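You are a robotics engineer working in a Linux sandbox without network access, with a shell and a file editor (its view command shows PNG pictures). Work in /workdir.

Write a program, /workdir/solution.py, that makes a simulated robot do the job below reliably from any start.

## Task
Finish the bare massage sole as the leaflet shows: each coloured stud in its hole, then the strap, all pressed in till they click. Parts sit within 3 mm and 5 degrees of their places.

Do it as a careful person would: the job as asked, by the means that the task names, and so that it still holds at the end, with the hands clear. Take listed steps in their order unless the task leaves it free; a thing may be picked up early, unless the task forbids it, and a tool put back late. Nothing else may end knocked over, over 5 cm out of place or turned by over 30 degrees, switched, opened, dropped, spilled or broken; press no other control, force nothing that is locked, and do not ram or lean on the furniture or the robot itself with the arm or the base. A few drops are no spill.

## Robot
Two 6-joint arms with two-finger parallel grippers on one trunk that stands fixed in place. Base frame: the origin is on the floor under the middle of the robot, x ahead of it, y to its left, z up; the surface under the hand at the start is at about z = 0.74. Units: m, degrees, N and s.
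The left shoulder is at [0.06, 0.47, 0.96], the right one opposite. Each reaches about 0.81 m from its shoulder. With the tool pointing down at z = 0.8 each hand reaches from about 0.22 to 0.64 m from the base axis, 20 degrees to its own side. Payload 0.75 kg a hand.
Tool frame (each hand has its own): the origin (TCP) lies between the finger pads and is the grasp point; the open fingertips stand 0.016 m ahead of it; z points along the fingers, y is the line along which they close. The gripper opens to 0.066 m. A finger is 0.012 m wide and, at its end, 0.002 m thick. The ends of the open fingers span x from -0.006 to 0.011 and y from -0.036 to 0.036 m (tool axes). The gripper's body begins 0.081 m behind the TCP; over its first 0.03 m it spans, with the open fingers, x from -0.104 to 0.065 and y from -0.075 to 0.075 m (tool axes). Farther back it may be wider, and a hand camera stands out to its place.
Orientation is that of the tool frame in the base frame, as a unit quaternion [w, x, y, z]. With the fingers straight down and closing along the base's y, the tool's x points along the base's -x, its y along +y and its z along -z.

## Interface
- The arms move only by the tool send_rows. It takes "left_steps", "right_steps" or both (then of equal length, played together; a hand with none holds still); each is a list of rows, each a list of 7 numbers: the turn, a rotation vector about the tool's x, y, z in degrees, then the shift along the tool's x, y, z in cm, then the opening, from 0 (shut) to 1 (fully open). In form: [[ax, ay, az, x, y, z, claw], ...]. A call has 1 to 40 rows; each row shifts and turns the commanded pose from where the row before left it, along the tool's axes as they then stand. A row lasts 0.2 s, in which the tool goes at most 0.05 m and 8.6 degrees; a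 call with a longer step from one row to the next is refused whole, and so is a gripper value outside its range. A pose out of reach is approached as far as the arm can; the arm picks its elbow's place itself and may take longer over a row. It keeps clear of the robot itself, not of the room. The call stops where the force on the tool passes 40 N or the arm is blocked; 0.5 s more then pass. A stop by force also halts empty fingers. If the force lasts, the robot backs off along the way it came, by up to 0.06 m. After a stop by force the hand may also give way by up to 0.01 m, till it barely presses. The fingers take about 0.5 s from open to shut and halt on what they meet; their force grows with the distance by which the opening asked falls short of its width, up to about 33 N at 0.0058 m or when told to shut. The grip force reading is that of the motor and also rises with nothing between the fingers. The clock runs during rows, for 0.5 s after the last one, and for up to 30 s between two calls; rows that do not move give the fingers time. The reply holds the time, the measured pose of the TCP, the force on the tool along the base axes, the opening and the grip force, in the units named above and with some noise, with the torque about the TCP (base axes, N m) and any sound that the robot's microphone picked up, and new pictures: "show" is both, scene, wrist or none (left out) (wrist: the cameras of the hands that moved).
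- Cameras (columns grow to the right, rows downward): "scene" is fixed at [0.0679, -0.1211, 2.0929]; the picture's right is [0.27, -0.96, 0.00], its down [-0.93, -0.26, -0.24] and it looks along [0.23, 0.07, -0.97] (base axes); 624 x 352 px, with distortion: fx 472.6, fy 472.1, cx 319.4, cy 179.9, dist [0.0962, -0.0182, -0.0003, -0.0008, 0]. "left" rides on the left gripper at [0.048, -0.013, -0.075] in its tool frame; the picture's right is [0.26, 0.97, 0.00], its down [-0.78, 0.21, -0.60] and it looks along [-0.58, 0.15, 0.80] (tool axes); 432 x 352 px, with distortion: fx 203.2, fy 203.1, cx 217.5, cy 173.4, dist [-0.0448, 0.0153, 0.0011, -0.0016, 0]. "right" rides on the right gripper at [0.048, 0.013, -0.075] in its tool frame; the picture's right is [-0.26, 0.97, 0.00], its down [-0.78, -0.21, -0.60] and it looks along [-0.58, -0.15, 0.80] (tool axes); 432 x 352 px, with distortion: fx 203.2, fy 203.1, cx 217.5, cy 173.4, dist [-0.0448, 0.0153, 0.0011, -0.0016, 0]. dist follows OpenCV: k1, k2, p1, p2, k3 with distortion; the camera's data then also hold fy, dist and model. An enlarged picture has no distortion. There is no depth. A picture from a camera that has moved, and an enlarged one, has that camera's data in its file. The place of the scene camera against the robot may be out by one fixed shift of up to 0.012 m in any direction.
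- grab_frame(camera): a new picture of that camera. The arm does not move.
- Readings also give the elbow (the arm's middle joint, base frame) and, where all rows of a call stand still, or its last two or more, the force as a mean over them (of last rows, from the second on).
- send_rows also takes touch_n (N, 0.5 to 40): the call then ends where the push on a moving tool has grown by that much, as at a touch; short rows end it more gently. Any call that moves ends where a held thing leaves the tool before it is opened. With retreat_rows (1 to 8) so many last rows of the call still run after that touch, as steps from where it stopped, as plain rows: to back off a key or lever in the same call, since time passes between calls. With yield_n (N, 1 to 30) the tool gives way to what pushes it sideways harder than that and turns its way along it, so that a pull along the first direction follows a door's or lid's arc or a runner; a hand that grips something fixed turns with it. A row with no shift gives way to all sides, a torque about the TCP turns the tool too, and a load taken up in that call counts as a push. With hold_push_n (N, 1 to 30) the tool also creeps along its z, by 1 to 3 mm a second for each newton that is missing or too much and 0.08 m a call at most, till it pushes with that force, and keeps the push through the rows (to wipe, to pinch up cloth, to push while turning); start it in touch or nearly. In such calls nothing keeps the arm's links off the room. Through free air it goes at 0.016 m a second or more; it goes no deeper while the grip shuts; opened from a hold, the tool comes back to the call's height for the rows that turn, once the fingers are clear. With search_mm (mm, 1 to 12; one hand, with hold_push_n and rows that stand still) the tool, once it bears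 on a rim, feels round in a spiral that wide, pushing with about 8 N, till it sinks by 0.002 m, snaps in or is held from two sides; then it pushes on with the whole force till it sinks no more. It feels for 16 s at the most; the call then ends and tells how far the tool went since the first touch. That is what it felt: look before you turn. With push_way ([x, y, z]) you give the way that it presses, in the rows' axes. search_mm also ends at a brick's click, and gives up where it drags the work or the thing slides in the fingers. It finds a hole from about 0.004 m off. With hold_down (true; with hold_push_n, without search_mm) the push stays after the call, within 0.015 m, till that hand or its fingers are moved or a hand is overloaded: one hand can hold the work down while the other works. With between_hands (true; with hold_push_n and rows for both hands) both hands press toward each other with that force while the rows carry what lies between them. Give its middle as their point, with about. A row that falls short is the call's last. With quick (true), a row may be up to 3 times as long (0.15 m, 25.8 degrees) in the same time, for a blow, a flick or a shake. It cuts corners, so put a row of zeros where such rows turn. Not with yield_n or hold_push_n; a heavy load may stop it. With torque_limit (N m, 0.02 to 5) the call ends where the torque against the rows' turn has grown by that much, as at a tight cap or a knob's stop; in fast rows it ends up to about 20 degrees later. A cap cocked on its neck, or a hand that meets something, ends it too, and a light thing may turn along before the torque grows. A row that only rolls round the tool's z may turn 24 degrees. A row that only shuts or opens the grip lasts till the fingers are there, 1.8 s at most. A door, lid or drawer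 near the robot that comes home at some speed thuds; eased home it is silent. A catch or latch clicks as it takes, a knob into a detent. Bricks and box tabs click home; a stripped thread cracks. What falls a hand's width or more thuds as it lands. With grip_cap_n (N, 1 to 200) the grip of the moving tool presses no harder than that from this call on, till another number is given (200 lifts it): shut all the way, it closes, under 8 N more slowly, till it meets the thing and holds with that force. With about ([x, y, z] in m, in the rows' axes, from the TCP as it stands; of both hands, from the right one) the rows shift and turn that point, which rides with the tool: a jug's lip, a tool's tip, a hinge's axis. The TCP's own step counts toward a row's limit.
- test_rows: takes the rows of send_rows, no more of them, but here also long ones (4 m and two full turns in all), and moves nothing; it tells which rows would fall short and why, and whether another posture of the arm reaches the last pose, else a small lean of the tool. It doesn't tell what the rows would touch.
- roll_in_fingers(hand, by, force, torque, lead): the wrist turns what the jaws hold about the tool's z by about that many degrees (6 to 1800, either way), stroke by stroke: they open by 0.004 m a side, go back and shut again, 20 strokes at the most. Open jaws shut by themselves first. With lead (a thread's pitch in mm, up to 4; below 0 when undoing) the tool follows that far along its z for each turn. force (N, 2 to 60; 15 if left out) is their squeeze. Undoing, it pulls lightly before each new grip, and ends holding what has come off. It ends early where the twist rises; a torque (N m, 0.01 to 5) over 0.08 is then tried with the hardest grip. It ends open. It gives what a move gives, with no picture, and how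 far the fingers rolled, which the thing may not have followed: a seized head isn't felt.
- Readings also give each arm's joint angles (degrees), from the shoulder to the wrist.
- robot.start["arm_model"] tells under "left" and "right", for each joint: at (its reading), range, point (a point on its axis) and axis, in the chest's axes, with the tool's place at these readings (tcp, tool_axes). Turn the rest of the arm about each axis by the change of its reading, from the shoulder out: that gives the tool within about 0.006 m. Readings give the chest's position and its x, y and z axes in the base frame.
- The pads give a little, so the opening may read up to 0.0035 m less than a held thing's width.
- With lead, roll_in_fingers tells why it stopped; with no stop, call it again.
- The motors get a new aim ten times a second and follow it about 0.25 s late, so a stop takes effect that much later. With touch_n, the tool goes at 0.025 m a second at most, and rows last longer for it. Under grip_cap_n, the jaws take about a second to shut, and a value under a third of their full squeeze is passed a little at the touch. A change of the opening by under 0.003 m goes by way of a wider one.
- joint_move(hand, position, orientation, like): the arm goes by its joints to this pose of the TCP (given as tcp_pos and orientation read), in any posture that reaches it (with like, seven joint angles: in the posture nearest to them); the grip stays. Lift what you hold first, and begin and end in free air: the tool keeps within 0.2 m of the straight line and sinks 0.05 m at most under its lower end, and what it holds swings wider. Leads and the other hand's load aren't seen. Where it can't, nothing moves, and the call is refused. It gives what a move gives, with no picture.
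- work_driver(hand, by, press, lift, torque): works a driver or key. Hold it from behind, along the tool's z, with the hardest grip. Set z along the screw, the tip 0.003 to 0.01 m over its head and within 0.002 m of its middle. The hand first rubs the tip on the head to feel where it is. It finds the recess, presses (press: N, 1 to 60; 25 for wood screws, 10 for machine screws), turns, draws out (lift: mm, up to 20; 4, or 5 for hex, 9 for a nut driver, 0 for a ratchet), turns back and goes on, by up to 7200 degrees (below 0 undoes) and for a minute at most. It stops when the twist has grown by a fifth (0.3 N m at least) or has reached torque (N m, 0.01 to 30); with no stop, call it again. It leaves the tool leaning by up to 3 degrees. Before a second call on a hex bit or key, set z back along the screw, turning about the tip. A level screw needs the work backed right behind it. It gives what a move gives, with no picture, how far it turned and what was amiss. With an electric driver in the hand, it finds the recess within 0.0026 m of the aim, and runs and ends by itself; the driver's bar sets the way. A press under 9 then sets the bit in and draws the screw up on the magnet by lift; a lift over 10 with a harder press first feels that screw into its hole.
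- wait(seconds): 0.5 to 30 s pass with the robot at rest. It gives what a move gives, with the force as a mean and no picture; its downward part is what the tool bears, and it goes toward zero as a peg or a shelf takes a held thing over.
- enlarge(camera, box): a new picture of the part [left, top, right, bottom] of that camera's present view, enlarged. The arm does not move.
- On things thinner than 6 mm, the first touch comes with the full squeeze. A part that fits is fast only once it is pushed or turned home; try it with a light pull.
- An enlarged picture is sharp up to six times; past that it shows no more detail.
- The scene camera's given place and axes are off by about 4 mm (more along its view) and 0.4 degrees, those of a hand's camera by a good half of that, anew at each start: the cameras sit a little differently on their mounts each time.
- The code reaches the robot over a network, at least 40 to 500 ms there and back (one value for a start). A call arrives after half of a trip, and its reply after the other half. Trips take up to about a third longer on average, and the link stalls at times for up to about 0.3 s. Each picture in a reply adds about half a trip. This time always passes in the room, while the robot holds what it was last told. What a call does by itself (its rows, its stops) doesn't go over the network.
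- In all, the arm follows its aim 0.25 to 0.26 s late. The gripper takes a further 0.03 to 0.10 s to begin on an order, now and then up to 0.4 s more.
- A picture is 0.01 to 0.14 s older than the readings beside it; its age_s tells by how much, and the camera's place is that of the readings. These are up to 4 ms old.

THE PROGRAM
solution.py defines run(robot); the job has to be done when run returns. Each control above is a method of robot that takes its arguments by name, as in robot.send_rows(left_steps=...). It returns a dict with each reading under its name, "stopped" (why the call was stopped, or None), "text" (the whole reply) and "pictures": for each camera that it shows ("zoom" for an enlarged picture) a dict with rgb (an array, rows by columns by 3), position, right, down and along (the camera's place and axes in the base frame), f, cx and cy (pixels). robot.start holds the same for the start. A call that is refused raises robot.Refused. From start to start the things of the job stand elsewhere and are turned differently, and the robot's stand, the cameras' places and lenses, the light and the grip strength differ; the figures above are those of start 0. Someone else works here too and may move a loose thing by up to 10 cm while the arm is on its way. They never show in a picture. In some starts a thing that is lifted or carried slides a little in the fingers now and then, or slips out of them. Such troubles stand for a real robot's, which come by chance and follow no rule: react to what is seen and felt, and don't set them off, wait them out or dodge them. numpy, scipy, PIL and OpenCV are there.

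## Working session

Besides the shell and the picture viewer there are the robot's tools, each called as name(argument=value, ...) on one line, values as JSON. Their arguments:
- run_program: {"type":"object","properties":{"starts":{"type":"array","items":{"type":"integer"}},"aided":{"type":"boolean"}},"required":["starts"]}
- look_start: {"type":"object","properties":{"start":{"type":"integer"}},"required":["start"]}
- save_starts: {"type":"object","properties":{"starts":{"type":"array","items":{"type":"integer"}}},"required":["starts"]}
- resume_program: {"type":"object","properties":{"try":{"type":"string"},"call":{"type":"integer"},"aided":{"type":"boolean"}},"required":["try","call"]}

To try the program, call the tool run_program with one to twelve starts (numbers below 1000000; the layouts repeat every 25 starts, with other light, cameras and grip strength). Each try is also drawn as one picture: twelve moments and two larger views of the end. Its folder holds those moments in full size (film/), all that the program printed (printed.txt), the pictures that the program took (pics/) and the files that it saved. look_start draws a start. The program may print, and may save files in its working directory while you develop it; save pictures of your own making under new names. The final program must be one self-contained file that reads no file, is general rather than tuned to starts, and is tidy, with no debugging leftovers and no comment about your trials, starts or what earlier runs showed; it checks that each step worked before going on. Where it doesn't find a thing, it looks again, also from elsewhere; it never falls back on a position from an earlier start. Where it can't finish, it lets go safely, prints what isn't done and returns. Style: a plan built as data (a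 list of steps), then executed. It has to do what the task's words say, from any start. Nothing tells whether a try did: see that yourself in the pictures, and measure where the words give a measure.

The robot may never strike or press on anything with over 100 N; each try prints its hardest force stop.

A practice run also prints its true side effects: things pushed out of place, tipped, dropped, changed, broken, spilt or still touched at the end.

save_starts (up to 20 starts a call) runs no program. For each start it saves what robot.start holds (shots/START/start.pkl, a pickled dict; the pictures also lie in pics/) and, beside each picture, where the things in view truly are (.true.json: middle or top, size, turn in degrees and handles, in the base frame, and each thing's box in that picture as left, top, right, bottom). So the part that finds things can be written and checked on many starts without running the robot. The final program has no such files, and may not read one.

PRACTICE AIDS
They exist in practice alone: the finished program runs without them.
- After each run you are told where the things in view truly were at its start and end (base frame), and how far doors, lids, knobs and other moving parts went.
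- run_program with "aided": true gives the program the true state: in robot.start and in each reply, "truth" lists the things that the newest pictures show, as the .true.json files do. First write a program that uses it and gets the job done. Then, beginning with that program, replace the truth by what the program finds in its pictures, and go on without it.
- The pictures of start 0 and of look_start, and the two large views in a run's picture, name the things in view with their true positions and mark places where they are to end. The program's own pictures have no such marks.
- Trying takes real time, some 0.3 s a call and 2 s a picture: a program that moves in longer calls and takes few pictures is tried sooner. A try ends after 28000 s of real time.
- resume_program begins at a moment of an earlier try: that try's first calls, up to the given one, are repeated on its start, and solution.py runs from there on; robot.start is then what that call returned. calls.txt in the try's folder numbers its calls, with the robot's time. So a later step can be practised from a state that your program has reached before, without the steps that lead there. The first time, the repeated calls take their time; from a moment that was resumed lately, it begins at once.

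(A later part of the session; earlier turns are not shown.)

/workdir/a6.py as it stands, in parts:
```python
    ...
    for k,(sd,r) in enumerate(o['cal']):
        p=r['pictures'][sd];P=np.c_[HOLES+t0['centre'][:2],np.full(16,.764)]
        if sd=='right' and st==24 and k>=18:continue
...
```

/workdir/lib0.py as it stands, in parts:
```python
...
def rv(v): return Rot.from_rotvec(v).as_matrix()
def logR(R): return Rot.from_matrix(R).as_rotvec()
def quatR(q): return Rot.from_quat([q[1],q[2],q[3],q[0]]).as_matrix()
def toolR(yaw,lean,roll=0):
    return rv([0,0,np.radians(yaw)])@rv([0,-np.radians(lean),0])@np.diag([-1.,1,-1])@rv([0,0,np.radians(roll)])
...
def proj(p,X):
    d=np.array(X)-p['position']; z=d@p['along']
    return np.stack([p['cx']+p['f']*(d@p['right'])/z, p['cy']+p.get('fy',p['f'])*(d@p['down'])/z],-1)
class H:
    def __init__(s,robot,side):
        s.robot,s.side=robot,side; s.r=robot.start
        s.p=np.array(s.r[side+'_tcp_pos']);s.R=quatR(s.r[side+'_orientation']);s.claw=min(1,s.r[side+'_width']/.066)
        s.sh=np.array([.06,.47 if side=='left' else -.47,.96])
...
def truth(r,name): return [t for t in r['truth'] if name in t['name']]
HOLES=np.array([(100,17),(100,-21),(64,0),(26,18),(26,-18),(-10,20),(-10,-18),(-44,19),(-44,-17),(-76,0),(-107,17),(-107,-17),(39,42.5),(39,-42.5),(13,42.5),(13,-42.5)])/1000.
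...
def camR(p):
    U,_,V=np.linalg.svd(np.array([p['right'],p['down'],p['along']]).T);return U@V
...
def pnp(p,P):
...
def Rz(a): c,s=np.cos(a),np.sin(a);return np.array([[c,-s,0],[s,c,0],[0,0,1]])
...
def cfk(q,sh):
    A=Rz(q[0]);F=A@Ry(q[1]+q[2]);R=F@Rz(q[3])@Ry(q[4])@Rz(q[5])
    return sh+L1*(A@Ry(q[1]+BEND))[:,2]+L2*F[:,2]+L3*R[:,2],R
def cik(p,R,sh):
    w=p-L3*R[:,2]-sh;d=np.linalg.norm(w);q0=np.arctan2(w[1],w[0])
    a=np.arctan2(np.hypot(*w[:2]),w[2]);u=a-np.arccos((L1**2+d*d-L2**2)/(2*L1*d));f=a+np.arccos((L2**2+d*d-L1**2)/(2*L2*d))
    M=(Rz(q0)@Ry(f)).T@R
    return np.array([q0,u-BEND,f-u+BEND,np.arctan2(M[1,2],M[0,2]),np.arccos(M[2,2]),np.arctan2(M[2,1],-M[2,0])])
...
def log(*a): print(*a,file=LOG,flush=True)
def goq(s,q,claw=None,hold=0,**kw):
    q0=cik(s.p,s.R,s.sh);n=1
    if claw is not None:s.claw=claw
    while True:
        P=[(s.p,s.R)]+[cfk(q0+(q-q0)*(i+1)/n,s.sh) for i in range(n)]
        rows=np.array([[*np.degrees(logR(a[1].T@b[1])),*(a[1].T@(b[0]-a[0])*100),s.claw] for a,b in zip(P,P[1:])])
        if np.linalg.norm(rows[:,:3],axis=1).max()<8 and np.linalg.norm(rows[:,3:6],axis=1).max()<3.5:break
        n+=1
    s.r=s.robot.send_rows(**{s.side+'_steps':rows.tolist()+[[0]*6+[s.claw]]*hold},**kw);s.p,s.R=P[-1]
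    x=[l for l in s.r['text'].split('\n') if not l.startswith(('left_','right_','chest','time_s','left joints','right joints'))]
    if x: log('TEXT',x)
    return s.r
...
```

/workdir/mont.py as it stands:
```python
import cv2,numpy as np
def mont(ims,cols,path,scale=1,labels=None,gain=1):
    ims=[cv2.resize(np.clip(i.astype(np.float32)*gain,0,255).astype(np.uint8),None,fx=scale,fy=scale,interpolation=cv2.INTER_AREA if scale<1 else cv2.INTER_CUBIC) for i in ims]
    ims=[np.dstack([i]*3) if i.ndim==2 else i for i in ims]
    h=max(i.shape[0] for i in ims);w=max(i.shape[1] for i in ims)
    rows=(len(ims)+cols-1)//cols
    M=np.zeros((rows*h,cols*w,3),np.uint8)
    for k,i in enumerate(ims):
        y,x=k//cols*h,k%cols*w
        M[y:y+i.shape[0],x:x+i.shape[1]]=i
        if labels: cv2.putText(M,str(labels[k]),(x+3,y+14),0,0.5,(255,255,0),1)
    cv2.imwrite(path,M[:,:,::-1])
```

View /workdir/v/a.png

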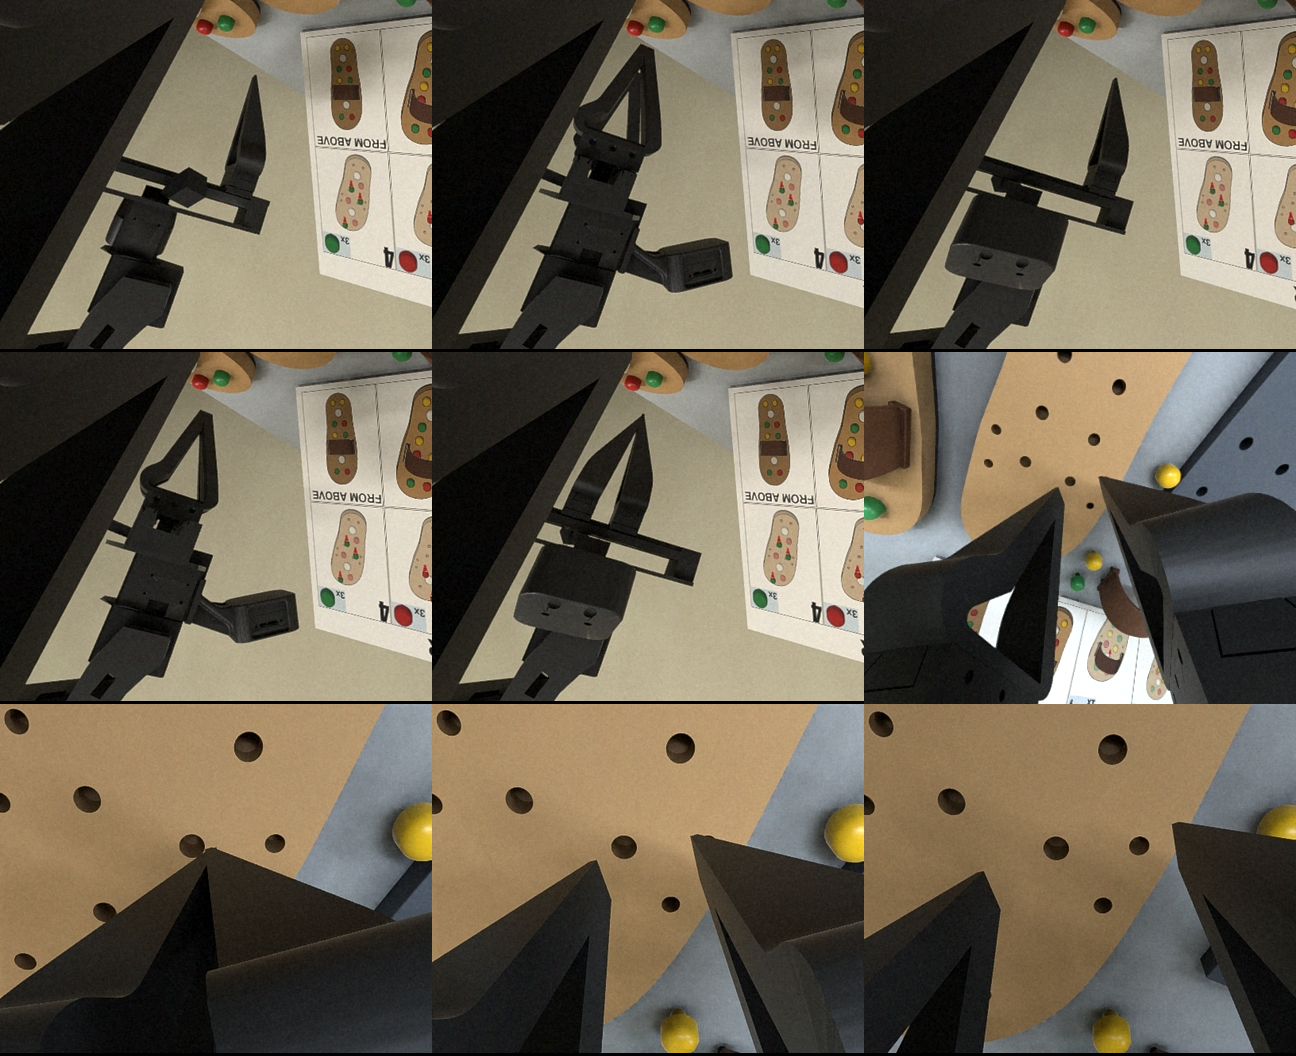

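```bash
cd /workdir && cat > lib1.py <<'EOF'
BAND=np.radians([.1,1.0,.22,.02,.05,.05])
def sag(q):
    p,_=cfk(q,np.zeros(3));r=np.hypot(*p[:2])
    return np.radians([0,.4+(r-.4)*3.2,-.2,0,.25,0])
def band(q):
    p,_=cfk(q,np.zeros(3));r=np.hypot(*p[:2]);b=BAND.copy();b[1]=np.radians(.9+(r-.4)*1.3);return b
def rowsof(Q,sh,claw):
    P=[cfk(q,sh) for q in Q]
    return np.array([[*np.degrees(logR(a[1].T@b[1])),*(a[1].T@(b[0]-a[0])*100),claw] for a,b in zip(P,P[1:])])
def note(r): return ' | '.join(l for l in r['text'].split('\n') if not l.startswith(('left_','right_','chest','time_s','left joints','right joints')))
class A:
    def __init__(s,robot,side):
        s.robot,s.side=robot,side;s.r=robot.start;s.claw=min(1,s.r[side+'_width']/.066)
        s.sh=np.array([.06,.47 if side=='left' else -.47,.96]);s.cal=np.zeros(14);s.pre=np.zeros(6)
    def read(s): return np.array(s.r[s.side+'_tcp_pos']),quatR(s.r[s.side+'_orientation'])
    def q(s): return cik(*s.read(),s.sh)
    def fk(s,q,c=None):
        c=s.cal if c is None else c
        p,R=cfk(q+c[:6],s.sh+c[6:9]);R=R@rv([c[12],c[13],0]);return p+R@c[9:12],R
    def ik(s,p,R):
        c=s.cal;return cik(np.array(p)-R@c[9:12],R@rv([c[12],c[13],0]).T,s.sh+c[6:9])-c[:6]
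    def pose(s): return s.fk(s.q())
    def az(s,p): return np.degrees(np.arctan2(p[1]-s.sh[1],p[0]-s.sh[0]))
    def send(s,rows,**kw):
        s.r=s.robot.send_rows(**{s.side+'_steps':np.array(rows,float).tolist()},**kw)
        if s.r['stopped']: s.pre=sag(s.q())
        if note(s.r): log('   TEXT',note(s.r))
        return s.r
    def mv(s,p,R,claw=None,step=3,hold=1,**kw):
        if claw is not None:s.claw=claw
        m=s.q();t=s.ik(p,R);d=t-m;sg=np.clip(d/np.radians(.04),-1,1)
        c0=m-sag(m)+s.pre;c1=t-sag(t);pk=c1+band(t)*sg;n=1
        while True:
            Q=[c0+(pk-c0)*i/n for i in range(n+1)];rows=rowsof(Q,s.sh,s.claw)
            if np.linalg.norm(rows[:,:3],axis=1).max()<8 and np.linalg.norm(rows[:,3:6],axis=1).max()<step:break
            n+=1
        s.pre=pk-c1;s.send(rowsof(Q+[pk]*hold,s.sh,s.claw),**kw)
        return (s.pose()[0]-p)*1000
    def grip(s,claw,n=1,**kw):
        s.claw=claw;return s.send([[0]*6+[claw]]*n,**kw)
    def pic(s): return s.robot.grab_frame(camera=s.side)
    def zoom(s,box=(146,80,306,210)): return s.robot.enlarge(camera=s.side,box=list(box))
    def st(s):
        r=s.r;k=s.side
        return f"t={r['time_s']} p={s.pose()[0]*1000} F={r[k+'_ft_force']} w={r[k+'_width']} g={r[k+'_grasp_force']}"
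from scipy.optimize import least_squares
def solepts(r):
    t=truth(r,'sole')[0];return np.c_[HOLES,np.full(16,.012)]@Rz(np.radians((t['yaw']+180)%180-90)).T+t['centre']
def calib(a,P):
    c=P.mean(0);obs=[]
    for dx,dy,z,yaw,lean in ((-.06,0,.12,0,0),(0,0,.1,50,0),(.06,0,.12,-50,0),(.08,.03,.1,0,35),(0,.02,.08,0,30),(.05,0,.15,0,-15)):
        p=c+(dx,dy,z);a.mv(p,toolR(a.az(p)+yaw,lean),claw=1,hold=2,show='wrist')
        pc=a.r['pictures'][a.side];b=pnp(pc,P)
        if b is None or b[3]<8: continue
        rp,rR=a.read();dR=b[2]@camR(pc).T;obs.append((a.q(),b[1]+dR@(rp-pc['position']),dR@rR))
    sg=np.r_[np.radians([.5,.7,.7,2,2,2]),[.003]*3,[.002]*3,np.radians([.3,.3])]
    def res(c):
        o=[c/sg]
        for q,p,R in obs:
            P_,R_=a.fk(q,c);o+=[(P_-p)/.0005,logR(R_@R.T)/.002]
        return np.concatenate(o)
    f=least_squares(res,np.zeros(14),x_scale=sg);a.cal=f.x
    log('cal',len(obs),np.degrees(f.x[:6]),f.x[6:12]*1000,np.degrees(f.x[12:]),f.fun[14:].std());log(repr(f.x.tolist()))
def near(r,p,name='stud'):
    T=truth(r,name)
    if not T: return None
    return min(T,key=lambda t:np.linalg.norm(np.array(t['centre'])-p))
def held(a,r=None,name='stud'):
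    r=r or a.pic();p,R=a.pose();t=near(r,p,name)
    return f"{t['name']} at {np.array(t['centre'])*1000} tool {R.T@(t['centre']-p)*1000} tilt {t['tilt']} size {t['size']}" if t else 'none'
EOF
cat > e6.py <<'EOF'
def run(robot):
    L,R=A(robot,'left'),A(robot,'right');ims=[]
    L.mv((.45,.6,1.0),toolR(20,0))
    P=solepts(robot.start);calib(R,P)
    def snap(tag):
        z=R.zoom();ims.append((tag,z['pictures']['zoom'],R.r));log(tag,R.st(),'\n      ',held(R,z))
    for xy,h,mode in (((.275,-.092),10,0),((.284,-.038),11,1),((.277,.001),7,2)):
        s=np.array([*xy,.752]);Q=toolR(R.az(s),0)
        g=s+(0,0,.011)
        R.mv(g+(0,0,.07),Q,claw=.6);R.mv(g+(0,0,.035),Q);snap('above')
        for d in (.015,.005,0): e=R.mv(g+(0,0,d),Q)
        snap('down');R.grip(0,2);snap('closed')
        R.mv(g+(0,0,.07),Q);snap('lifted')
        t=P[h]+(0,0,.023);Q=toolR(R.az(t),0)
        R.mv(t+(0,0,.05),Q)
        for d in (.02,.01,.005,.003): e=R.mv(t+(0,0,d),Q)
        log('hole',P[h]*1000);snap('over')
        if mode==0: R.send([[0]*7]*5,hold_push_n=20,search_mm=5)
        if mode==1: R.send([[0]*7]*15,hold_push_n=5)
        if mode==2:
            for k in range(12): R.send([[0,0,0,0,0,.2,0]]);log(R.st(),held(R))
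        snap('pushed')
        R.send([[0]*7]*15,hold_push_n=25);snap('pushed2')
        R.grip(.5,2);snap('open')
        R.mv(t+(0,0,.06),Q);snap('up')
    pickle.dump(ims,open('ims.pkl','wb'))
EOF
cat lib0.py lib1.py e6.py > solution.py
cat > show.py <<'EOF'
import pickle,sys
from mont import mont
ims=pickle.load(open(sys.argv[1]+'/ims.pkl','rb'))
a,b=(int(sys.argv[2]),int(sys.argv[3])) if len(sys.argv)>2 else (0,99)
ims=ims[a:b];n=len(ims);c=3 if n<=9 else 4 if n<=16 else 6
mont([i[1]['rgb'] for i in ims],c,'v/a.png',scale=min(1,1300/c/ims[0][1]['rgb'].shape[1]),labels=[i[0] for i in ims],gain=1.6)
EOF
```

```text
(no output)
```

run_program(starts=[24], aided=true)

```text
start 24: the program crashed; ended at 21 s after 6 calls; force stops 0; side effects: none; picture: runs/015_start24/film.png
truly, at the start (base frame, m): bare massage sole middle [0.442, -0.144, 0.752], turned -90.0 degrees; red stud middle [0.275, -0.092, 0.752], turned -53.0 degrees; green stud middle [0.397, 0.135, 0.752], turned 167.0 degrees; white stud middle [0.292, 0.052, 0.752], turned 136.0 degrees; yellow stud middle [0.284, -0.038, 0.752], turned -175.0 degrees; red stud middle [0.281, 0.146, 0.752], turned 33.0 degrees; green stud middle [0.455, 0.135, 0.752], turned 23.0 degrees; yellow stud middle [0.277, 0.001, 0.752], turned 76.0 degrees; red stud middle [0.505, 0.142, 0.752], turned -177.0 degrees; green stud middle [0.59, -0.059, 0.752], turned 103.0 degrees; white stud middle [0.474, -0.016, 0.756], turned -90.0 degrees; yellow stud middle [0.547, -0.06, 0.752], turned -80.0 degrees; yellow stud middle [0.43, -0.054, 0.752], turned -41.0 degrees; slipper strap middle [0.572, 0.017, 0.772], turned -87.0 degrees; shelf support middle [0.342, 0.223, 0.746], turned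 95.0 degrees; shelf support middle [0.438, 0.223, 0.746], turned 86.0 degrees
truly, at the end (base frame, m): bare massage sole middle [0.442, -0.144, 0.752], turned -90.0 degrees; red stud middle [0.275, -0.092, 0.752], turned -53.0 degrees; green stud middle [0.397, 0.135, 0.752], turned 167.0 degrees; white stud middle [0.292, 0.052, 0.752], turned 136.0 degrees; yellow stud middle [0.284, -0.038, 0.752], turned -175.0 degrees; red stud middle [0.281, 0.146, 0.752], turned 33.0 degrees; green stud middle [0.455, 0.135, 0.752], turned 23.0 degrees; yellow stud middle [0.277, 0.001, 0.752], turned 76.0 degrees; red stud middle [0.505, 0.142, 0.752], turned -177.0 degrees; green stud middle [0.59, -0.059, 0.752], turned 103.0 degrees; white stud middle [0.474, -0.016, 0.756], turned -90.0 degrees; yellow stud middle [0.547, -0.06, 0.752], turned -80.0 degrees; yellow stud middle [0.43, -0.054, 0.752], turned -41.0 degrees; slipper strap middle [0.572, 0.017, 0.772], turned -87.0 degrees; finished massage slipper middle [0.46, -0.284, 0.78], turned -92.0 degrees; display base middle [0.495, 0.565, 0.751], turned -90.0 degrees
solution.py:80: RuntimeWarning: invalid value encountered in arccos
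  a=np.arctan2(np.hypot(*w[:2]),w[2]);u=a-np.arccos((L1**2+d*d-L2**2)/(2*L1*d));f=a+np.arccos((L2**2+d*d-L1**2)/(2*L2*d))
  r = _umath_linalg.det(a, signature=signature)
Traceback (most recent call last):
  File "solution.py", line 180, in run
    P=solepts(robot.start);calib(R,P)
                           ~~~~~^^^^^
  File "solution.py", line 158, in calib
    p=c+(dx,dy,z);a.mv(p,toolR(a.az(p)+yaw,lean),claw=1,hold=2,show='wrist')
                  ~~~~^^^^^^^^^^^^^^^^^^^^^^^^^^^^^^^^^^^^^^^^^^^^^^^^^^^^^^
  File "solution.py", line 140, in mv
    Q=[c0+(pk-c0)*i/n for i in range(n+1)];rows=rowsof(Q,s.sh,s.claw)
                                                ~~~~~~^^^^^^^^^^^^^^^
  File "solution.py", line 115, in rowsof
    return np.array([[*np.degrees(logR(a[1].T@b[1])),*(a[1].T@(b[0]-a[0])*100),claw] for a,b in zip(P,P[1:])])
                                  ~~~~^^^^^^^^^^^^^
  File "solution.py", line 5, in logR
    def logR(R): return Rot.from_matrix(R).as_rotvec()
                        ~~~~~~~~~~~~~~~^^^
  File "scipy/spatial/transform/_rotation.pyx", line 1159, in scipy.spatial.transform._rotation.Rotation.from_matrix
numpy.linalg.LinAlgError: SVD did not converge
```

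```bash
cd /workdir && sed -i 's/(.05,0,.15,0,-15)/(-.02,0,.13,0,-12)/' lib1.py && cat lib0.py lib1.py e6.py > solution.py
```

```text
(no output)
```

run_program(starts=[24], aided=true)

```text
start 24: the program ran to its end; ended at 148 s after 105 calls; force stops 1, the hardest at 44 N; side effects: none; picture: runs/016_start24/film.png
truly, at the start (base frame, m): bare massage sole middle [0.442, -0.144, 0.752], turned -90.0 degrees; red stud middle [0.275, -0.092, 0.752], turned -53.0 degrees; green stud middle [0.397, 0.135, 0.752], turned 167.0 degrees; white stud middle [0.292, 0.052, 0.752], turned 136.0 degrees; yellow stud middle [0.284, -0.038, 0.752], turned -175.0 degrees; red stud middle [0.281, 0.146, 0.752], turned 33.0 degrees; green stud middle [0.455, 0.135, 0.752], turned 23.0 degrees; yellow stud middle [0.277, 0.001, 0.752], turned 76.0 degrees; red stud middle [0.505, 0.142, 0.752], turned -177.0 degrees; green stud middle [0.59, -0.059, 0.752], turned 103.0 degrees; white stud middle [0.474, -0.016, 0.756], turned -90.0 degrees; yellow stud middle [0.547, -0.06, 0.752], turned -80.0 degrees; yellow stud middle [0.43, -0.054, 0.752], turned -41.0 degrees; slipper strap middle [0.572, 0.017, 0.772], turned -87.0 degrees; shelf support middle [0.342, 0.223, 0.746], turned 95.0 degrees; shelf support middle [0.438, 0.223, 0.746], turned 86.0 degrees
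truly, at the end (base frame, m): bare massage sole middle [0.442, -0.142, 0.752], turned -92.0 degrees; red stud middle [0.333, -0.121, 0.766], turned -74.0 degrees; green stud middle [0.397, 0.135, 0.752], turned 167.0 degrees; white stud middle [0.292, 0.052, 0.752], turned 136.0 degrees; yellow stud middle [0.351, -0.139, 0.773], turned 141.0 degrees; red stud middle [0.281, 0.146, 0.752], turned 33.0 degrees; green stud middle [0.455, 0.135, 0.752], turned 23.0 degrees; yellow stud middle [0.396, -0.121, 0.766], turned 51.0 degrees; red stud middle [0.505, 0.142, 0.752], turned -177.0 degrees; green stud middle [0.59, -0.059, 0.752], turned 103.0 degrees; white stud middle [0.474, -0.016, 0.756], turned -90.0 degrees; yellow stud middle [0.547, -0.06, 0.752], turned -80.0 degrees; yellow stud middle [0.43, -0.054, 0.752], turned -41.0 degrees; slipper strap middle [0.572, 0.017, 0.772], turned -87.0 degrees; finished massage slipper middle [0.46, -0.284, 0.78], turned -92.0 degrees; display base middle [0.495, 0.565, 0.751], turned -90.0 degrees
```

```bash
cd /workdir && cat runs/016_start24/log.txt | cut -c1-420; python3 show.py runs/016_start24 0 18
```

```text
cal 5 [ 0.3   0.08 -0.63  0.26 -1.88 -0.54] [-6.57 -2.82 -0.83 -0.4  -0.39  1.33] [ 0.02 -0.29] 0.5291542159996419
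[0.005217856037547887, 0.0013183918612564394, -0.010918400614146565, 0.004594374245827511, -0.03285473620027701, -0.009350030805656518, -0.006570491487956502, -0.0028174961373078136, -0.0008302551098915934, -0.0003964457067894043, -0.0003885478196674005, 0.001330765692245023, 0.00029729777752875993, -0.005021900750471379]
above t=27.6 p=[275.25 -89.3  802.01] F=[2.3, 2.5, 6.8] w=0.04 g=0.1 
       red stud at [275. -92. 752.] tool [ 2.99 -1.07 49.98] tilt 0 size [0.018, 0.018, 0.024]
down t=32.3 p=[275.05 -92.21 763.72] F=[-1.0, -1.7, 4.9] w=0.04 g=0.1 
       red stud at [275. -92. 752.] tool [-0.15  0.12 11.72] tilt 0 size [0.018, 0.018, 0.024]
closed t=34.5 p=[274.51 -92.2  763.2 ] F=[-1.3, -4.4, 4.8] w=0.0168 g=33.2 
       red stud at [271. -90. 752.] tool [-0.19  4.15 11.2 ] tilt 3 size [0.018, 0.018, 0.024]
lifted t=36.9 p=[272.36 -93.94 827.33] F=[-1.9, -1.2, -9.4] w=0.0168 g=33.0 
       red stud at [270. -92. 817.] tool [-0.65  3.01 10.33] tilt 3 size [0.018, 0.018, 0.024]
hole [ 335. -127.  764.]
over t=44.9 p=[ 334.84 -127.95  789.61] F=[-4.7, -5.4, 4.8] w=0.0168 g=33.3 
       red stud at [ 332. -126.  778.] tool [ 0.17  3.43 11.61] tilt 3 size [0.018, 0.018, 0.024]
   TEXT the right tool went since the first touch: [0.0001, -0.0003, -0.0053] | stopped in row 5 (right hand): it sank and bears again, or is held from two sides; the commanded pose is now the measured one
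pushed t=48.6 p=[ 336.48 -127.21  778.92] F=[-4.1, -5.3, -0.3] w=0.0168 g=33.0 
       red stud at [ 334. -125.  768.] tool [-0.16  3.34 10.91] tilt 2 size [0.018, 0.018, 0.024]
pushed2 t=53.1 p=[ 338.12 -126.19  779.07] F=[-5.3, -4.8, 29.1] w=0.0168 g=32.8 
       red stud at [ 335. -124.  768.] tool [ 0.48  3.83 11.06] tilt 2 size [0.018, 0.018, 0.024]
open t=56.1 p=[ 337.71 -125.89  779.07] F=[5.4, 7.0, 2.6] w=0.0328 g=0.0 
       red stud at [ 335. -124.  766.] tool [ 0.5   3.32 13.06] tilt 0 size [0.018, 0.018, 0.024]
up t=58.5 p=[ 333.67 -129.89  827.29] F=[-0.2, -1.3, -9.3] w=0.0328 g=0.0 
       red stud at [ 335. -124.  766.] tool [-6.59  2.63 61.17] tilt 0 size [0.018, 0.018, 0.024]
above t=62.6 p=[284.22 -38.24 799.47] F=[-1.8, -3.7, 3.9] w=0.0398 g=0.1 
       yellow stud at [284. -38. 752.] tool [-0.09  0.34 47.47] tilt 0 size [0.018, 0.018, 0.024]
down t=67.1 p=[284.44 -36.61 762.19] F=[3.2, 4.1, 5.2] w=0.0398 g=0.0 
       yellow stud at [284. -38. 752.] tool [ 1.51 -0.27 10.18] tilt 0 size [0.018, 0.018, 0.024]
closed t=69.3 p=[284.34 -37.3  761.57] F=[2.7, 3.4, 3.5] w=0.0165 g=33.3 
       yellow stud at [280. -36. 753.] tool [0.91 4.45 8.57] tilt 1 size [0.018, 0.018, 0.024]
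lifted t=71.8 p=[280.66 -40.78 827.93] F=[-1.0, -2.3, -8.4] w=0.0165 g=32.9 
       yellow stud at [278. -40. 820.] tool [0.42 2.76 7.92] tilt 2 size [0.018, 0.018, 0.024]
hole [ 335. -161.  764.]
over t=80.3 p=[ 337.17 -159.    791.27] F=[7.2, 8.5, -4.4] w=0.0165 g=33.1 
       yellow stud at [ 333. -158.  782.] tool [2.11 3.77 9.26] tilt 1 size [0.018, 0.018, 0.024]
pushed t=85.0 p=[ 342.22 -153.63  785.71] F=[2.3, 1.9, 8.4] w=0.0165 g=32.8 
       yellow stud at [ 338. -152.  776.] tool [2.07 4.24 9.61] tilt 2 size [0.018, 0.018, 0.024]
pushed2 t=89.6 p=[ 350.37 -145.58  780.15] F=[-6.6, -9.1, 36.9] w=0.0165 g=33.1 
       yellow stud at [ 346. -144.  773.] tool [2.46 4.32 6.93] tilt 46 size [0.018, 0.018, 0.024]
   TEXT stops so far: 1, the hardest at 44 N | stopped in row 1 (right hand): the force on the tool passed its limit at 44 N (the readings are from after the stop); the commanded pose is now the measured one
open t=91.4 p=[ 352.78 -145.98  779.89] F=[-2.4, -4.1, -0.5] w=0.0218 g=0.8 
       yellow stud at [ 355. -142.  773.] tool [-3.67  1.08  7.32] tilt 90 size [0.018, 0.018, 0.024]
   TEXT stops so far: 1, the hardest at 44 N
up t=94.0 p=[ 333.81 -161.49  846.38] F=[-0.6, -1.1, -10.4] w=0.0325 g=0.1 
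       yellow stud at [ 352. -139.  773.] tool [-28.95   1.19  73.36] tilt 90 size [0.018, 0.018, 0.024]
   TEXT stops so far: 1, the hardest at 44 N
   TEXT stops so far: 1, the hardest at 44 N
above t=98.4 p=[278.4    2.4  800.93] F=[2.3, 5.7, 4.7] w=0.0395 g=0.0 
       yellow stud at [277.   1. 752.] tool [ 2.12  0.83 48.91] tilt 0 size [0.018, 0.018, 0.024]
   TEXT stops so far: 1, the hardest at 44 N
   TEXT stops so far: 1, the hardest at 44 N
   TEXT stops so far: 1, the hardest at 44 N
down t=103.1 p=[275.71   0.03 761.7 ] F=[-2.8, -7.5, 4.6] w=0.0395 g=0.1 
       yellow stud at [277.   1. 752.] tool [-1.48 -0.78  9.69] tilt 0 size [0.018, 0.018, 0.024]
   TEXT stops so far: 1, the hardest at 44 N
closed t=105.2 p=[275.92   1.45 761.78] F=[-4.6, -8.7, 3.3] w=0.0165 g=33.3 
       yellow stud at [273.   4. 752.] tool [-1.08  3.68  9.79] tilt 1 size [0.018, 0.018, 0.024]
   TEXT stops so far: 1, the hardest at 44 N
lifted t=107.8 p=[275.63  -0.35 827.78] F=[-1.2, -2.0, -8.6] w=0.0165 g=33.0 
       yellow stud at [273.   1. 819.] tool [-0.2   2.92  8.79] tilt 1 size [0.018, 0.018, 0.024]
   TEXT stops so far: 1, the hardest at 44 N
   TEXT stops so far: 1, the hardest at 44 N
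   TEXT stops so far: 1, the hardest at 44 N
   TEXT stops so far: 1, the hardest at 44 N
   TEXT stops so far: 1, the hardest at 44 N
hole [ 398. -125.  764.]
over t=116.3 p=[ 397.8  -125.07  789.31] F=[2.2, 1.8, 4.9] w=0.0165 g=33.0 
       yellow stud at [ 395. -124.  778.] tool [ 1.18  2.73 11.32] tilt 1 size [0.018, 0.018, 0.024]
   TEXT stops so far: 1, the hardest at 44 N
t=118.0 p=[ 397.21 -125.27  787.49] F=[-0.3, -1.5, 4.9] w=0.0165 g=32.8 yellow stud at [ 394. -124.  776.] tool [ 1.3   3.15 11.5 ] tilt 1 size [0.018, 0.018, 0.024]
   TEXT stops so far: 1, the hardest at 44 N
t=119.8 p=[ 397.11 -125.07  787.09] F=[0.2, -0.4, 7.9] w=0.0165 g=32.5 yellow stud at [ 394. -123.  776.] tool [ 0.66  3.64 11.1 ] tilt 1 size [0.018, 0.018, 0.024]
   TEXT stops so far: 1, the hardest at 44 N
t=121.4 p=[ 397.81 -124.86  786.92] F=[3.6, 2.4, 10.4] w=0.0165 g=33.1 yellow stud at [ 395. -123.  775.] tool [ 0.65  3.29 11.92] tilt 0 size [0.018, 0.018, 0.024]
   TEXT stops so far: 1, the hardest at 44 N
t=123.1 p=[ 398.52 -123.55  785.18] F=[0.2, 0.2, 8.6] w=0.0165 g=32.6 yellow stud at [ 396. -122.  774.] tool [ 0.74  2.86 11.18] tilt 1 size [0.018, 0.018, 0.024]
   TEXT stops so far: 1, the hardest at 44 N
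t=124.9 p=[ 398.23 -124.04  782.14] F=[0.1, -0.5, 6.6] w=0.0165 g=32.8 yellow stud at [ 395. -122.  771.] tool [ 0.86  3.72 11.14] tilt 0 size [0.018, 0.018, 0.024]
   TEXT stops so far: 1, the hardest at 44 N
t=126.6 p=[ 397.94 -124.24  779.3 ] F=[-2.2, -3.9, 6.4] w=0.0165 g=33.5 yellow stud at [ 395. -123.  768.] tool [ 1.18  2.94 11.31] tilt 0 size [0.018, 0.018, 0.024]
   TEXT stops so far: 1, the hardest at 44 N
t=128.4 p=[ 397.94 -124.24  779.31] F=[-2.3, -1.6, 9.4] w=0.0165 g=33.4 yellow stud at [ 395. -123.  768.] tool [ 1.21  2.94 11.32] tilt 0 size [0.018, 0.018, 0.024]
   TEXT stops so far: 1, the hardest at 44 N
t=130.1 p=[ 398.04 -124.24  779.21] F=[2.7, 2.2, 14.0] w=0.0165 g=33.1 yellow stud at [ 395. -122.  768.] tool [ 0.57  3.72 11.22] tilt 0 size [0.018, 0.018, 0.024]
   TEXT stops so far: 1, the hardest at 44 N
t=131.8 p=[ 398.14 -124.24  779.21] F=[1.8, 0.4, 16.6] w=0.0165 g=33.1 yellow stud at [ 395. -122.  768.] tool [ 0.64  3.79 11.22] tilt 0 size [0.018, 0.018, 0.024]
   TEXT stops so far: 1, the hardest at 44 N
t=133.6 p=[ 398.35 -124.24  779.23] F=[5.0, 3.1, 21.4] w=0.0165 g=32.6 yellow stud at [ 395. -122.  768.] tool [ 0.81  3.94 11.23] tilt 0 size [0.018, 0.018, 0.024]
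   TEXT stops so far: 1, the hardest at 44 N
t=135.4 p=[ 398.45 -124.13  779.26] F=[1.7, 0.1, 23.9] w=0.0165 g=32.4 yellow stud at [ 395. -122.  768.] tool [ 1.01  3.94 11.25] tilt 0 size [0.018, 0.018, 0.024]
   TEXT stops so far: 1, the hardest at 44 N
t=137.2 p=[ 398.64 -123.83  779.56] F=[-2.6, -3.0, 26.7] w=0.0165 g=32.8 yellow stud at [ 395. -122.  768.] tool [ 1.37  3.87 11.55] tilt 1 size [0.018, 0.018, 0.024]
pushed t=137.2 p=[ 398.64 -123.83  779.56] F=[-2.6, -3.0, 26.7] w=0.0165 g=32.8 
       yellow stud at [ 395. -122.  768.] tool [ 1.37  3.87 11.55] tilt 1 size [0.018, 0.018, 0.024]
   TEXT stops so far: 1, the hardest at 44 N
pushed2 t=142.4 p=[ 399.05 -123.42  779.6 ] F=[-1.7, -2.5, 29.9] w=0.0165 g=33.1 
       yellow stud at [ 396. -122.  768.] tool [ 1.29  3.16 11.59] tilt 1 size [0.018, 0.018, 0.024]
   TEXT stops so far: 1, the hardest at 44 N
open t=144.4 p=[ 393.85 -118.08  779.43] F=[-7.2, -3.8, 27.2] w=0.0319 g=0.0 
       yellow stud at [ 396. -121.  766.] tool [ 0.77 -3.69 13.39] tilt 0 size [0.018, 0.018, 0.024]
   TEXT stops so far: 1, the hardest at 44 N
up t=146.8 p=[ 399.33 -128.42  824.25] F=[-2.4, -1.6, -9.4] w=0.0325 g=0.0 
       yellow stud at [ 396. -121.  766.] tool [-4.35  7.89 58.12] tilt 0 size [0.018, 0.018, 0.024]
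```

View /workdir/v/a.png

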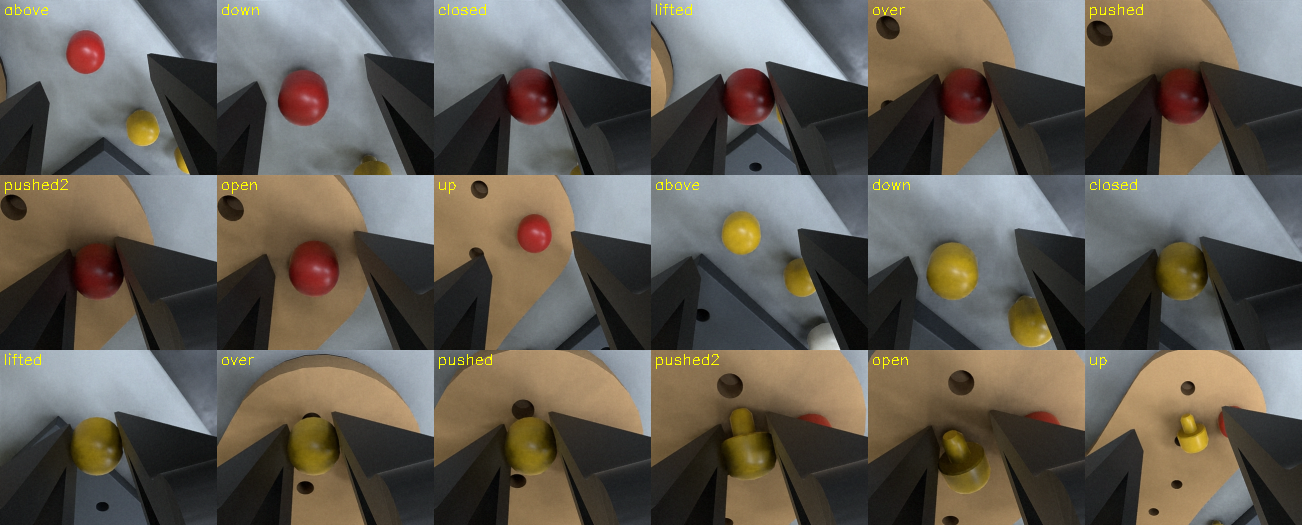

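```bash
cd /workdir
python3 - <<'EOF'
s=open('/workdir/lib1.py').read()
s=s.replace("('left_','right_','chest','time_s','left joints','right joints')))\nclass","('left_','right_','chest','time_s','left joints','right joints','stops so')))\nclass")
s+='''CAL24=np.array([0.005217856037547887, 0.0013183918612564394, -0.010918400614146565, 0.004594374245827511, -0.03285473620027701, -0.009350030805656518, -0.006570491487956502, -0.0028174961373078136, -0.0008302551098915934, -0.0003964457067894043, -0.0003885478196674005, 0.001330765692245023, 0.00029729777752875993, -0.005021900750471379])
'''
open('/workdir/lib1.py','w').write(s)
EOF
cat > e7.py <<'EOF'
def run(robot):
    L,R=A(robot,'left'),A(robot,'right');ims=[];R.cal=CAL24
    def snap(tag):
        z=R.zoom();ims.append((tag,z['pictures']['zoom'],R.r));log(tag,R.st(),'\n      ',held(R,z))
    for xy,claw in (((.396,-.121),0),((.333,-.121),.12)):
        s=np.array([*xy,.778+.015]);Q=toolR(R.az(s),0)
        for d in (.04,.02,.01,.005,.003): e=R.mv(s+(0,0,d),Q,claw=claw)
        snap('over')
        for k in range(16):
            R.send([[0,0,0,0,0,.2,claw]]);log(R.st(),held(R))
            if R.r['stopped']:break
        snap('pushed')
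        R.mv(s+(0,0,.04),Q);snap('up')
    pickle.dump(ims,open('ims.pkl','wb'))
EOF
cat lib0.py lib1.py e7.py > solution.py; tail -3 runs/016_start24/calls.txt
```

```text
103 144.9 s enlarge
104 146.8 s send_rows
105 147.2 s enlarge
```

resume_program(try="016_start24", call=104, aided=true)

```text
start 24: the program ran to its end; ended at 219 s after 74 calls; force stops 3, the hardest at 44 N; side effects: none; picture: runs/017_start24/film.png
truly, at the start (base frame, m): bare massage sole middle [0.442, -0.144, 0.752], turned -90.0 degrees; red stud middle [0.275, -0.092, 0.752], turned -53.0 degrees; green stud middle [0.397, 0.135, 0.752], turned 167.0 degrees; white stud middle [0.292, 0.052, 0.752], turned 136.0 degrees; yellow stud middle [0.284, -0.038, 0.752], turned -175.0 degrees; red stud middle [0.281, 0.146, 0.752], turned 33.0 degrees; green stud middle [0.455, 0.135, 0.752], turned 23.0 degrees; yellow stud middle [0.277, 0.001, 0.752], turned 76.0 degrees; red stud middle [0.505, 0.142, 0.752], turned -177.0 degrees; green stud middle [0.59, -0.059, 0.752], turned 103.0 degrees; white stud middle [0.474, -0.016, 0.756], turned -90.0 degrees; yellow stud middle [0.547, -0.06, 0.752], turned -80.0 degrees; yellow stud middle [0.43, -0.054, 0.752], turned -41.0 degrees; slipper strap middle [0.572, 0.017, 0.772], turned -87.0 degrees; shelf support middle [0.342, 0.223, 0.746], turned 95.0 degrees; shelf support middle [0.438, 0.223, 0.746], turned 86.0 degrees
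truly, at the end (base frame, m): bare massage sole middle [0.444, -0.14, 0.752], turned -93.0 degrees; red stud middle [0.336, -0.117, 0.766], turned -74.0 degrees; green stud middle [0.397, 0.135, 0.752], turned 167.0 degrees; white stud middle [0.292, 0.052, 0.752], turned 136.0 degrees; yellow stud middle [0.356, -0.138, 0.773], turned 140.0 degrees; red stud middle [0.281, 0.146, 0.752], turned 33.0 degrees; green stud middle [0.455, 0.135, 0.752], turned 23.0 degrees; yellow stud middle [0.399, -0.118, 0.766], turned 50.0 degrees; red stud middle [0.505, 0.142, 0.752], turned -177.0 degrees; green stud middle [0.59, -0.059, 0.752], turned 103.0 degrees; white stud middle [0.474, -0.016, 0.756], turned -90.0 degrees; yellow stud middle [0.547, -0.06, 0.752], turned -80.0 degrees; yellow stud middle [0.43, -0.054, 0.752], turned -41.0 degrees; slipper strap middle [0.572, 0.017, 0.772], turned -87.0 degrees; finished massage slipper middle [0.46, -0.284, 0.78], turned -92.0 degrees; display base middle [0.495, 0.565, 0.751], turned -90.0 degrees
```

```bash
cd /workdir && d=$(ls -d runs/* | tail -1); cat $d/log.txt | cut -c1-200; python3 show.py $d 0 18
```

```text
over t=153.7 p=[ 396.86 -121.83  796.55] F=[2.7, 3.1, 4.8] w=0.0 g=26.0 
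       yellow stud at [ 396. -121.  766.] tool [-0.01  1.39 30.54] tilt 0 size [0.018, 0.018, 0.024]
t=155.4 p=[ 396.27 -122.22  794.14] F=[3.2, 3.9, 4.9] w=0.0 g=26.0 yellow stud at [ 396. -121.  766.] tool [-0.7   1.22 28.13] tilt 0 size [0.018, 0.018, 0.024]
t=157.2 p=[ 396.68 -122.31  793.55] F=[2.0, 2.4, 7.4] w=0.0 g=26.1 yellow stud at [ 396. -121.  766.] tool [-0.43  1.6  27.54] tilt 1 size [0.018, 0.018, 0.024]
t=159.0 p=[ 396.99 -122.11  793.19] F=[4.0, 2.3, 10.8] w=0.0 g=26.2 yellow stud at [ 396. -120.  766.] tool [-0.66  2.36 27.18] tilt 1 size [0.018, 0.018, 0.024]
t=160.8 p=[ 397.09 -121.9   792.9 ] F=[-0.3, 0.3, 12.9] w=0.0 g=25.8 yellow stud at [ 397. -120.  766.] tool [-1.1   1.59 26.9 ] tilt 1 size [0.018, 0.018, 0.024]
t=162.5 p=[ 397.58 -121.59  792.82] F=[2.1, 1.2, 15.5] w=0.0 g=25.9 yellow stud at [ 397. -120.  766.] tool [-0.48  1.75 26.81] tilt 2 size [0.018, 0.018, 0.024]
t=164.2 p=[ 398.4  -121.29  792.96] F=[2.0, 2.2, 19.9] w=0.0 g=26.0 yellow stud at [ 397. -120.  766.] tool [ 0.42  2.13 26.94] tilt 3 size [0.018, 0.018, 0.024]
t=166.1 p=[ 398.5  -121.29  792.96] F=[-1.0, -0.5, 19.2] w=0.0 g=25.3 yellow stud at [ 397. -120.  766.] tool [ 0.49  2.2  26.94] tilt 3 size [0.018, 0.018, 0.024]
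t=167.8 p=[ 398.8  -121.19  792.97] F=[-2.6, -3.0, 22.1] w=0.0 g=25.5 yellow stud at [ 397. -120.  766.] tool [ 0.82  2.36 26.94] tilt 4 size [0.018, 0.018, 0.024]
t=169.5 p=[ 398.91 -121.09  792.9 ] F=[1.1, 0.2, 24.6] w=0.0 g=26.0 yellow stud at [ 398. -119.  766.] tool [-0.37  2.32 26.89] tilt 4 size [0.018, 0.018, 0.024]
t=171.3 p=[ 399.21 -120.78  792.91] F=[-4.3, -3.2, 28.3] w=0.0 g=25.6 yellow stud at [ 398. -119.  766.] tool [ 0.11  2.34 26.9 ] tilt 5 size [0.018, 0.018, 0.024]
t=173.1 p=[ 399.72 -120.58  793.05] F=[-2.2, -2.6, 30.7] w=0.0 g=26.0 yellow stud at [ 398. -119.  766.] tool [ 0.73  2.56 27.02] tilt 5 size [0.018, 0.018, 0.024]
t=174.9 p=[ 399.92 -120.47  792.87] F=[-0.6, 1.3, 34.0] w=0.0 g=25.3 yellow stud at [ 398. -119.  766.] tool [ 0.99  2.65 26.83] tilt 5 size [0.018, 0.018, 0.024]
t=176.7 p=[ 400.23 -120.48  792.89] F=[-4.8, -4.0, 35.7] w=0.0 g=25.8 yellow stud at [ 398. -119.  766.] tool [ 1.28  2.85 26.84] tilt 5 size [0.018, 0.018, 0.024]
   TEXT stopped in row 1 (right hand): the force on the tool passed its limit at 43 N (the readings are from after the stop); the commanded pose is now the measured one
t=178.8 p=[ 400.01 -119.06  793.53] F=[3.4, 3.8, 2.0] w=0.0 g=0.0 yellow stud at [ 398. -119.  767.] tool [ 2.25  1.7  26.46] tilt 7 size [0.018, 0.018, 0.024]
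pushed t=178.8 p=[ 400.01 -119.06  793.53] F=[3.4, 3.8, 2.0] w=0.0 g=0.0 
       yellow stud at [ 398. -119.  767.] tool [ 2.25  1.7  26.46] tilt 7 size [0.018, 0.018, 0.024]
up t=181.6 p=[ 398.14 -123.07  830.75] F=[-2.1, -1.1, -9.0] w=0.0 g=0.1 
       yellow stud at [ 397. -120.  766.] tool [-1.67  3.26 64.73] tilt 0 size [0.018, 0.018, 0.024]
over t=189.7 p=[ 333.52 -119.58  797.46] F=[1.5, 2.2, 5.7] w=0.0081 g=0.1 
       red stud at [ 334. -120.  766.] tool [ 0.18 -0.56 31.46] tilt 0 size [0.018, 0.018, 0.024]
t=191.5 p=[ 332.92 -119.78  796.25] F=[3.7, 3.1, 5.3] w=0.0081 g=0.0 red stud at [ 334. -120.  766.] tool [-0.35 -0.91 30.26] tilt 0 size [0.018, 0.018, 0.024]
t=193.2 p=[ 332.44 -120.27  794.13] F=[1.8, 0.8, 6.2] w=0.0081 g=0.2 red stud at [ 334. -120.  766.] tool [-1.1  -1.02 28.13] tilt 0 size [0.018, 0.018, 0.024]
t=195.0 p=[ 332.74 -120.27  793.22] F=[2.7, 1.6, 7.2] w=0.0081 g=0.2 red stud at [ 334. -120.  766.] tool [-0.91 -0.78 27.23] tilt 0 size [0.018, 0.018, 0.024]
t=196.7 p=[ 332.84 -120.06  792.95] F=[0.3, -0.7, 9.4] w=0.0081 g=0.3 red stud at [ 334. -119.  766.] tool [-1.38 -0.17 26.96] tilt 1 size [0.018, 0.018, 0.024]
t=198.6 p=[ 333.14 -119.55  792.89] F=[1.8, 2.2, 13.9] w=0.0081 g=0.1 red stud at [ 334. -119.  766.] tool [-0.67 -0.25 26.9 ] tilt 2 size [0.018, 0.018, 0.024]
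t=200.4 p=[ 333.64 -119.35  792.8 ] F=[-0.8, -2.1, 16.6] w=0.0081 g=0.2 red stud at [ 335. -119.  766.] tool [-0.77 -0.74 26.82] tilt 2 size [0.018, 0.018, 0.024]
t=202.1 p=[ 334.14 -119.04  792.84] F=[-2.4, -0.4, 15.6] w=0.0081 g=0.6 red stud at [ 335. -119.  766.] tool [-0.13 -0.5  26.84] tilt 3 size [0.018, 0.018, 0.024]
t=203.8 p=[ 334.45 -118.94  792.86] F=[-3.1, -3.7, 16.6] w=0.0081 g=0.4 red stud at [ 335. -118.  766.] tool [-0.57  0.28 26.87] tilt 3 size [0.018, 0.018, 0.024]
t=205.6 p=[ 335.05 -118.43  792.57] F=[-0.9, -1.3, 25.1] w=0.0081 g=0.1 red stud at [ 336. -118.  766.] tool [-0.38 -0.33 26.59] tilt 4 size [0.018, 0.018, 0.024]
t=207.4 p=[ 335.37 -118.14  792.51] F=[-2.5, -2.5, 27.2] w=0.0081 g=0.3 red stud at [ 336. -118.  766.] tool [ 0.14 -0.32 26.51] tilt 5 size [0.018, 0.018, 0.024]
t=209.2 p=[ 335.78 -117.84  792.54] F=[-0.7, -2.2, 28.4] w=0.0081 g=0.3 red stud at [ 336. -117.  766.] tool [-0.03  0.43 26.56] tilt 5 size [0.018, 0.018, 0.024]
t=211.1 p=[ 335.97 -117.53  792.56] F=[-5.4, -7.2, 35.0] w=0.0081 g=0.3 red stud at [ 336. -117.  766.] tool [ 0.38  0.41 26.56] tilt 5 size [0.018, 0.018, 0.024]
t=212.9 p=[ 336.26 -117.02  792.49] F=[-4.3, -6.3, 34.3] w=0.0081 g=0.4 red stud at [ 337. -116.  766.] tool [-0.35  0.2  26.52] tilt 5 size [0.018, 0.018, 0.024]
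   TEXT stopped in row 1 (right hand): the force on the tool passed its limit at 40 N (the readings are from after the stop); the commanded pose is now the measured one
t=215.1 p=[ 336.98 -116.23  792.73] F=[5.1, 5.7, 3.2] w=0.0081 g=0.0 red stud at [ 336. -116.  767.] tool [ 1.4   0.99 25.69] tilt 5 size [0.018, 0.018, 0.024]
pushed t=215.1 p=[ 336.98 -116.23  792.73] F=[5.1, 5.7, 3.2] w=0.0081 g=0.0 
       red stud at [ 336. -116.  766.] tool [ 1.44  0.99 26.69] tilt 4 size [0.018, 0.018, 0.024]
up t=217.8 p=[ 332.58 -126.54  831.45] F=[-1.2, -1.6, -9.2] w=0.0081 g=0.1 
       yellow stud at [ 356. -138.  773.] tool [ -5.63 -25.29  58.52] tilt 90 size [0.018, 0.018, 0.024]
```

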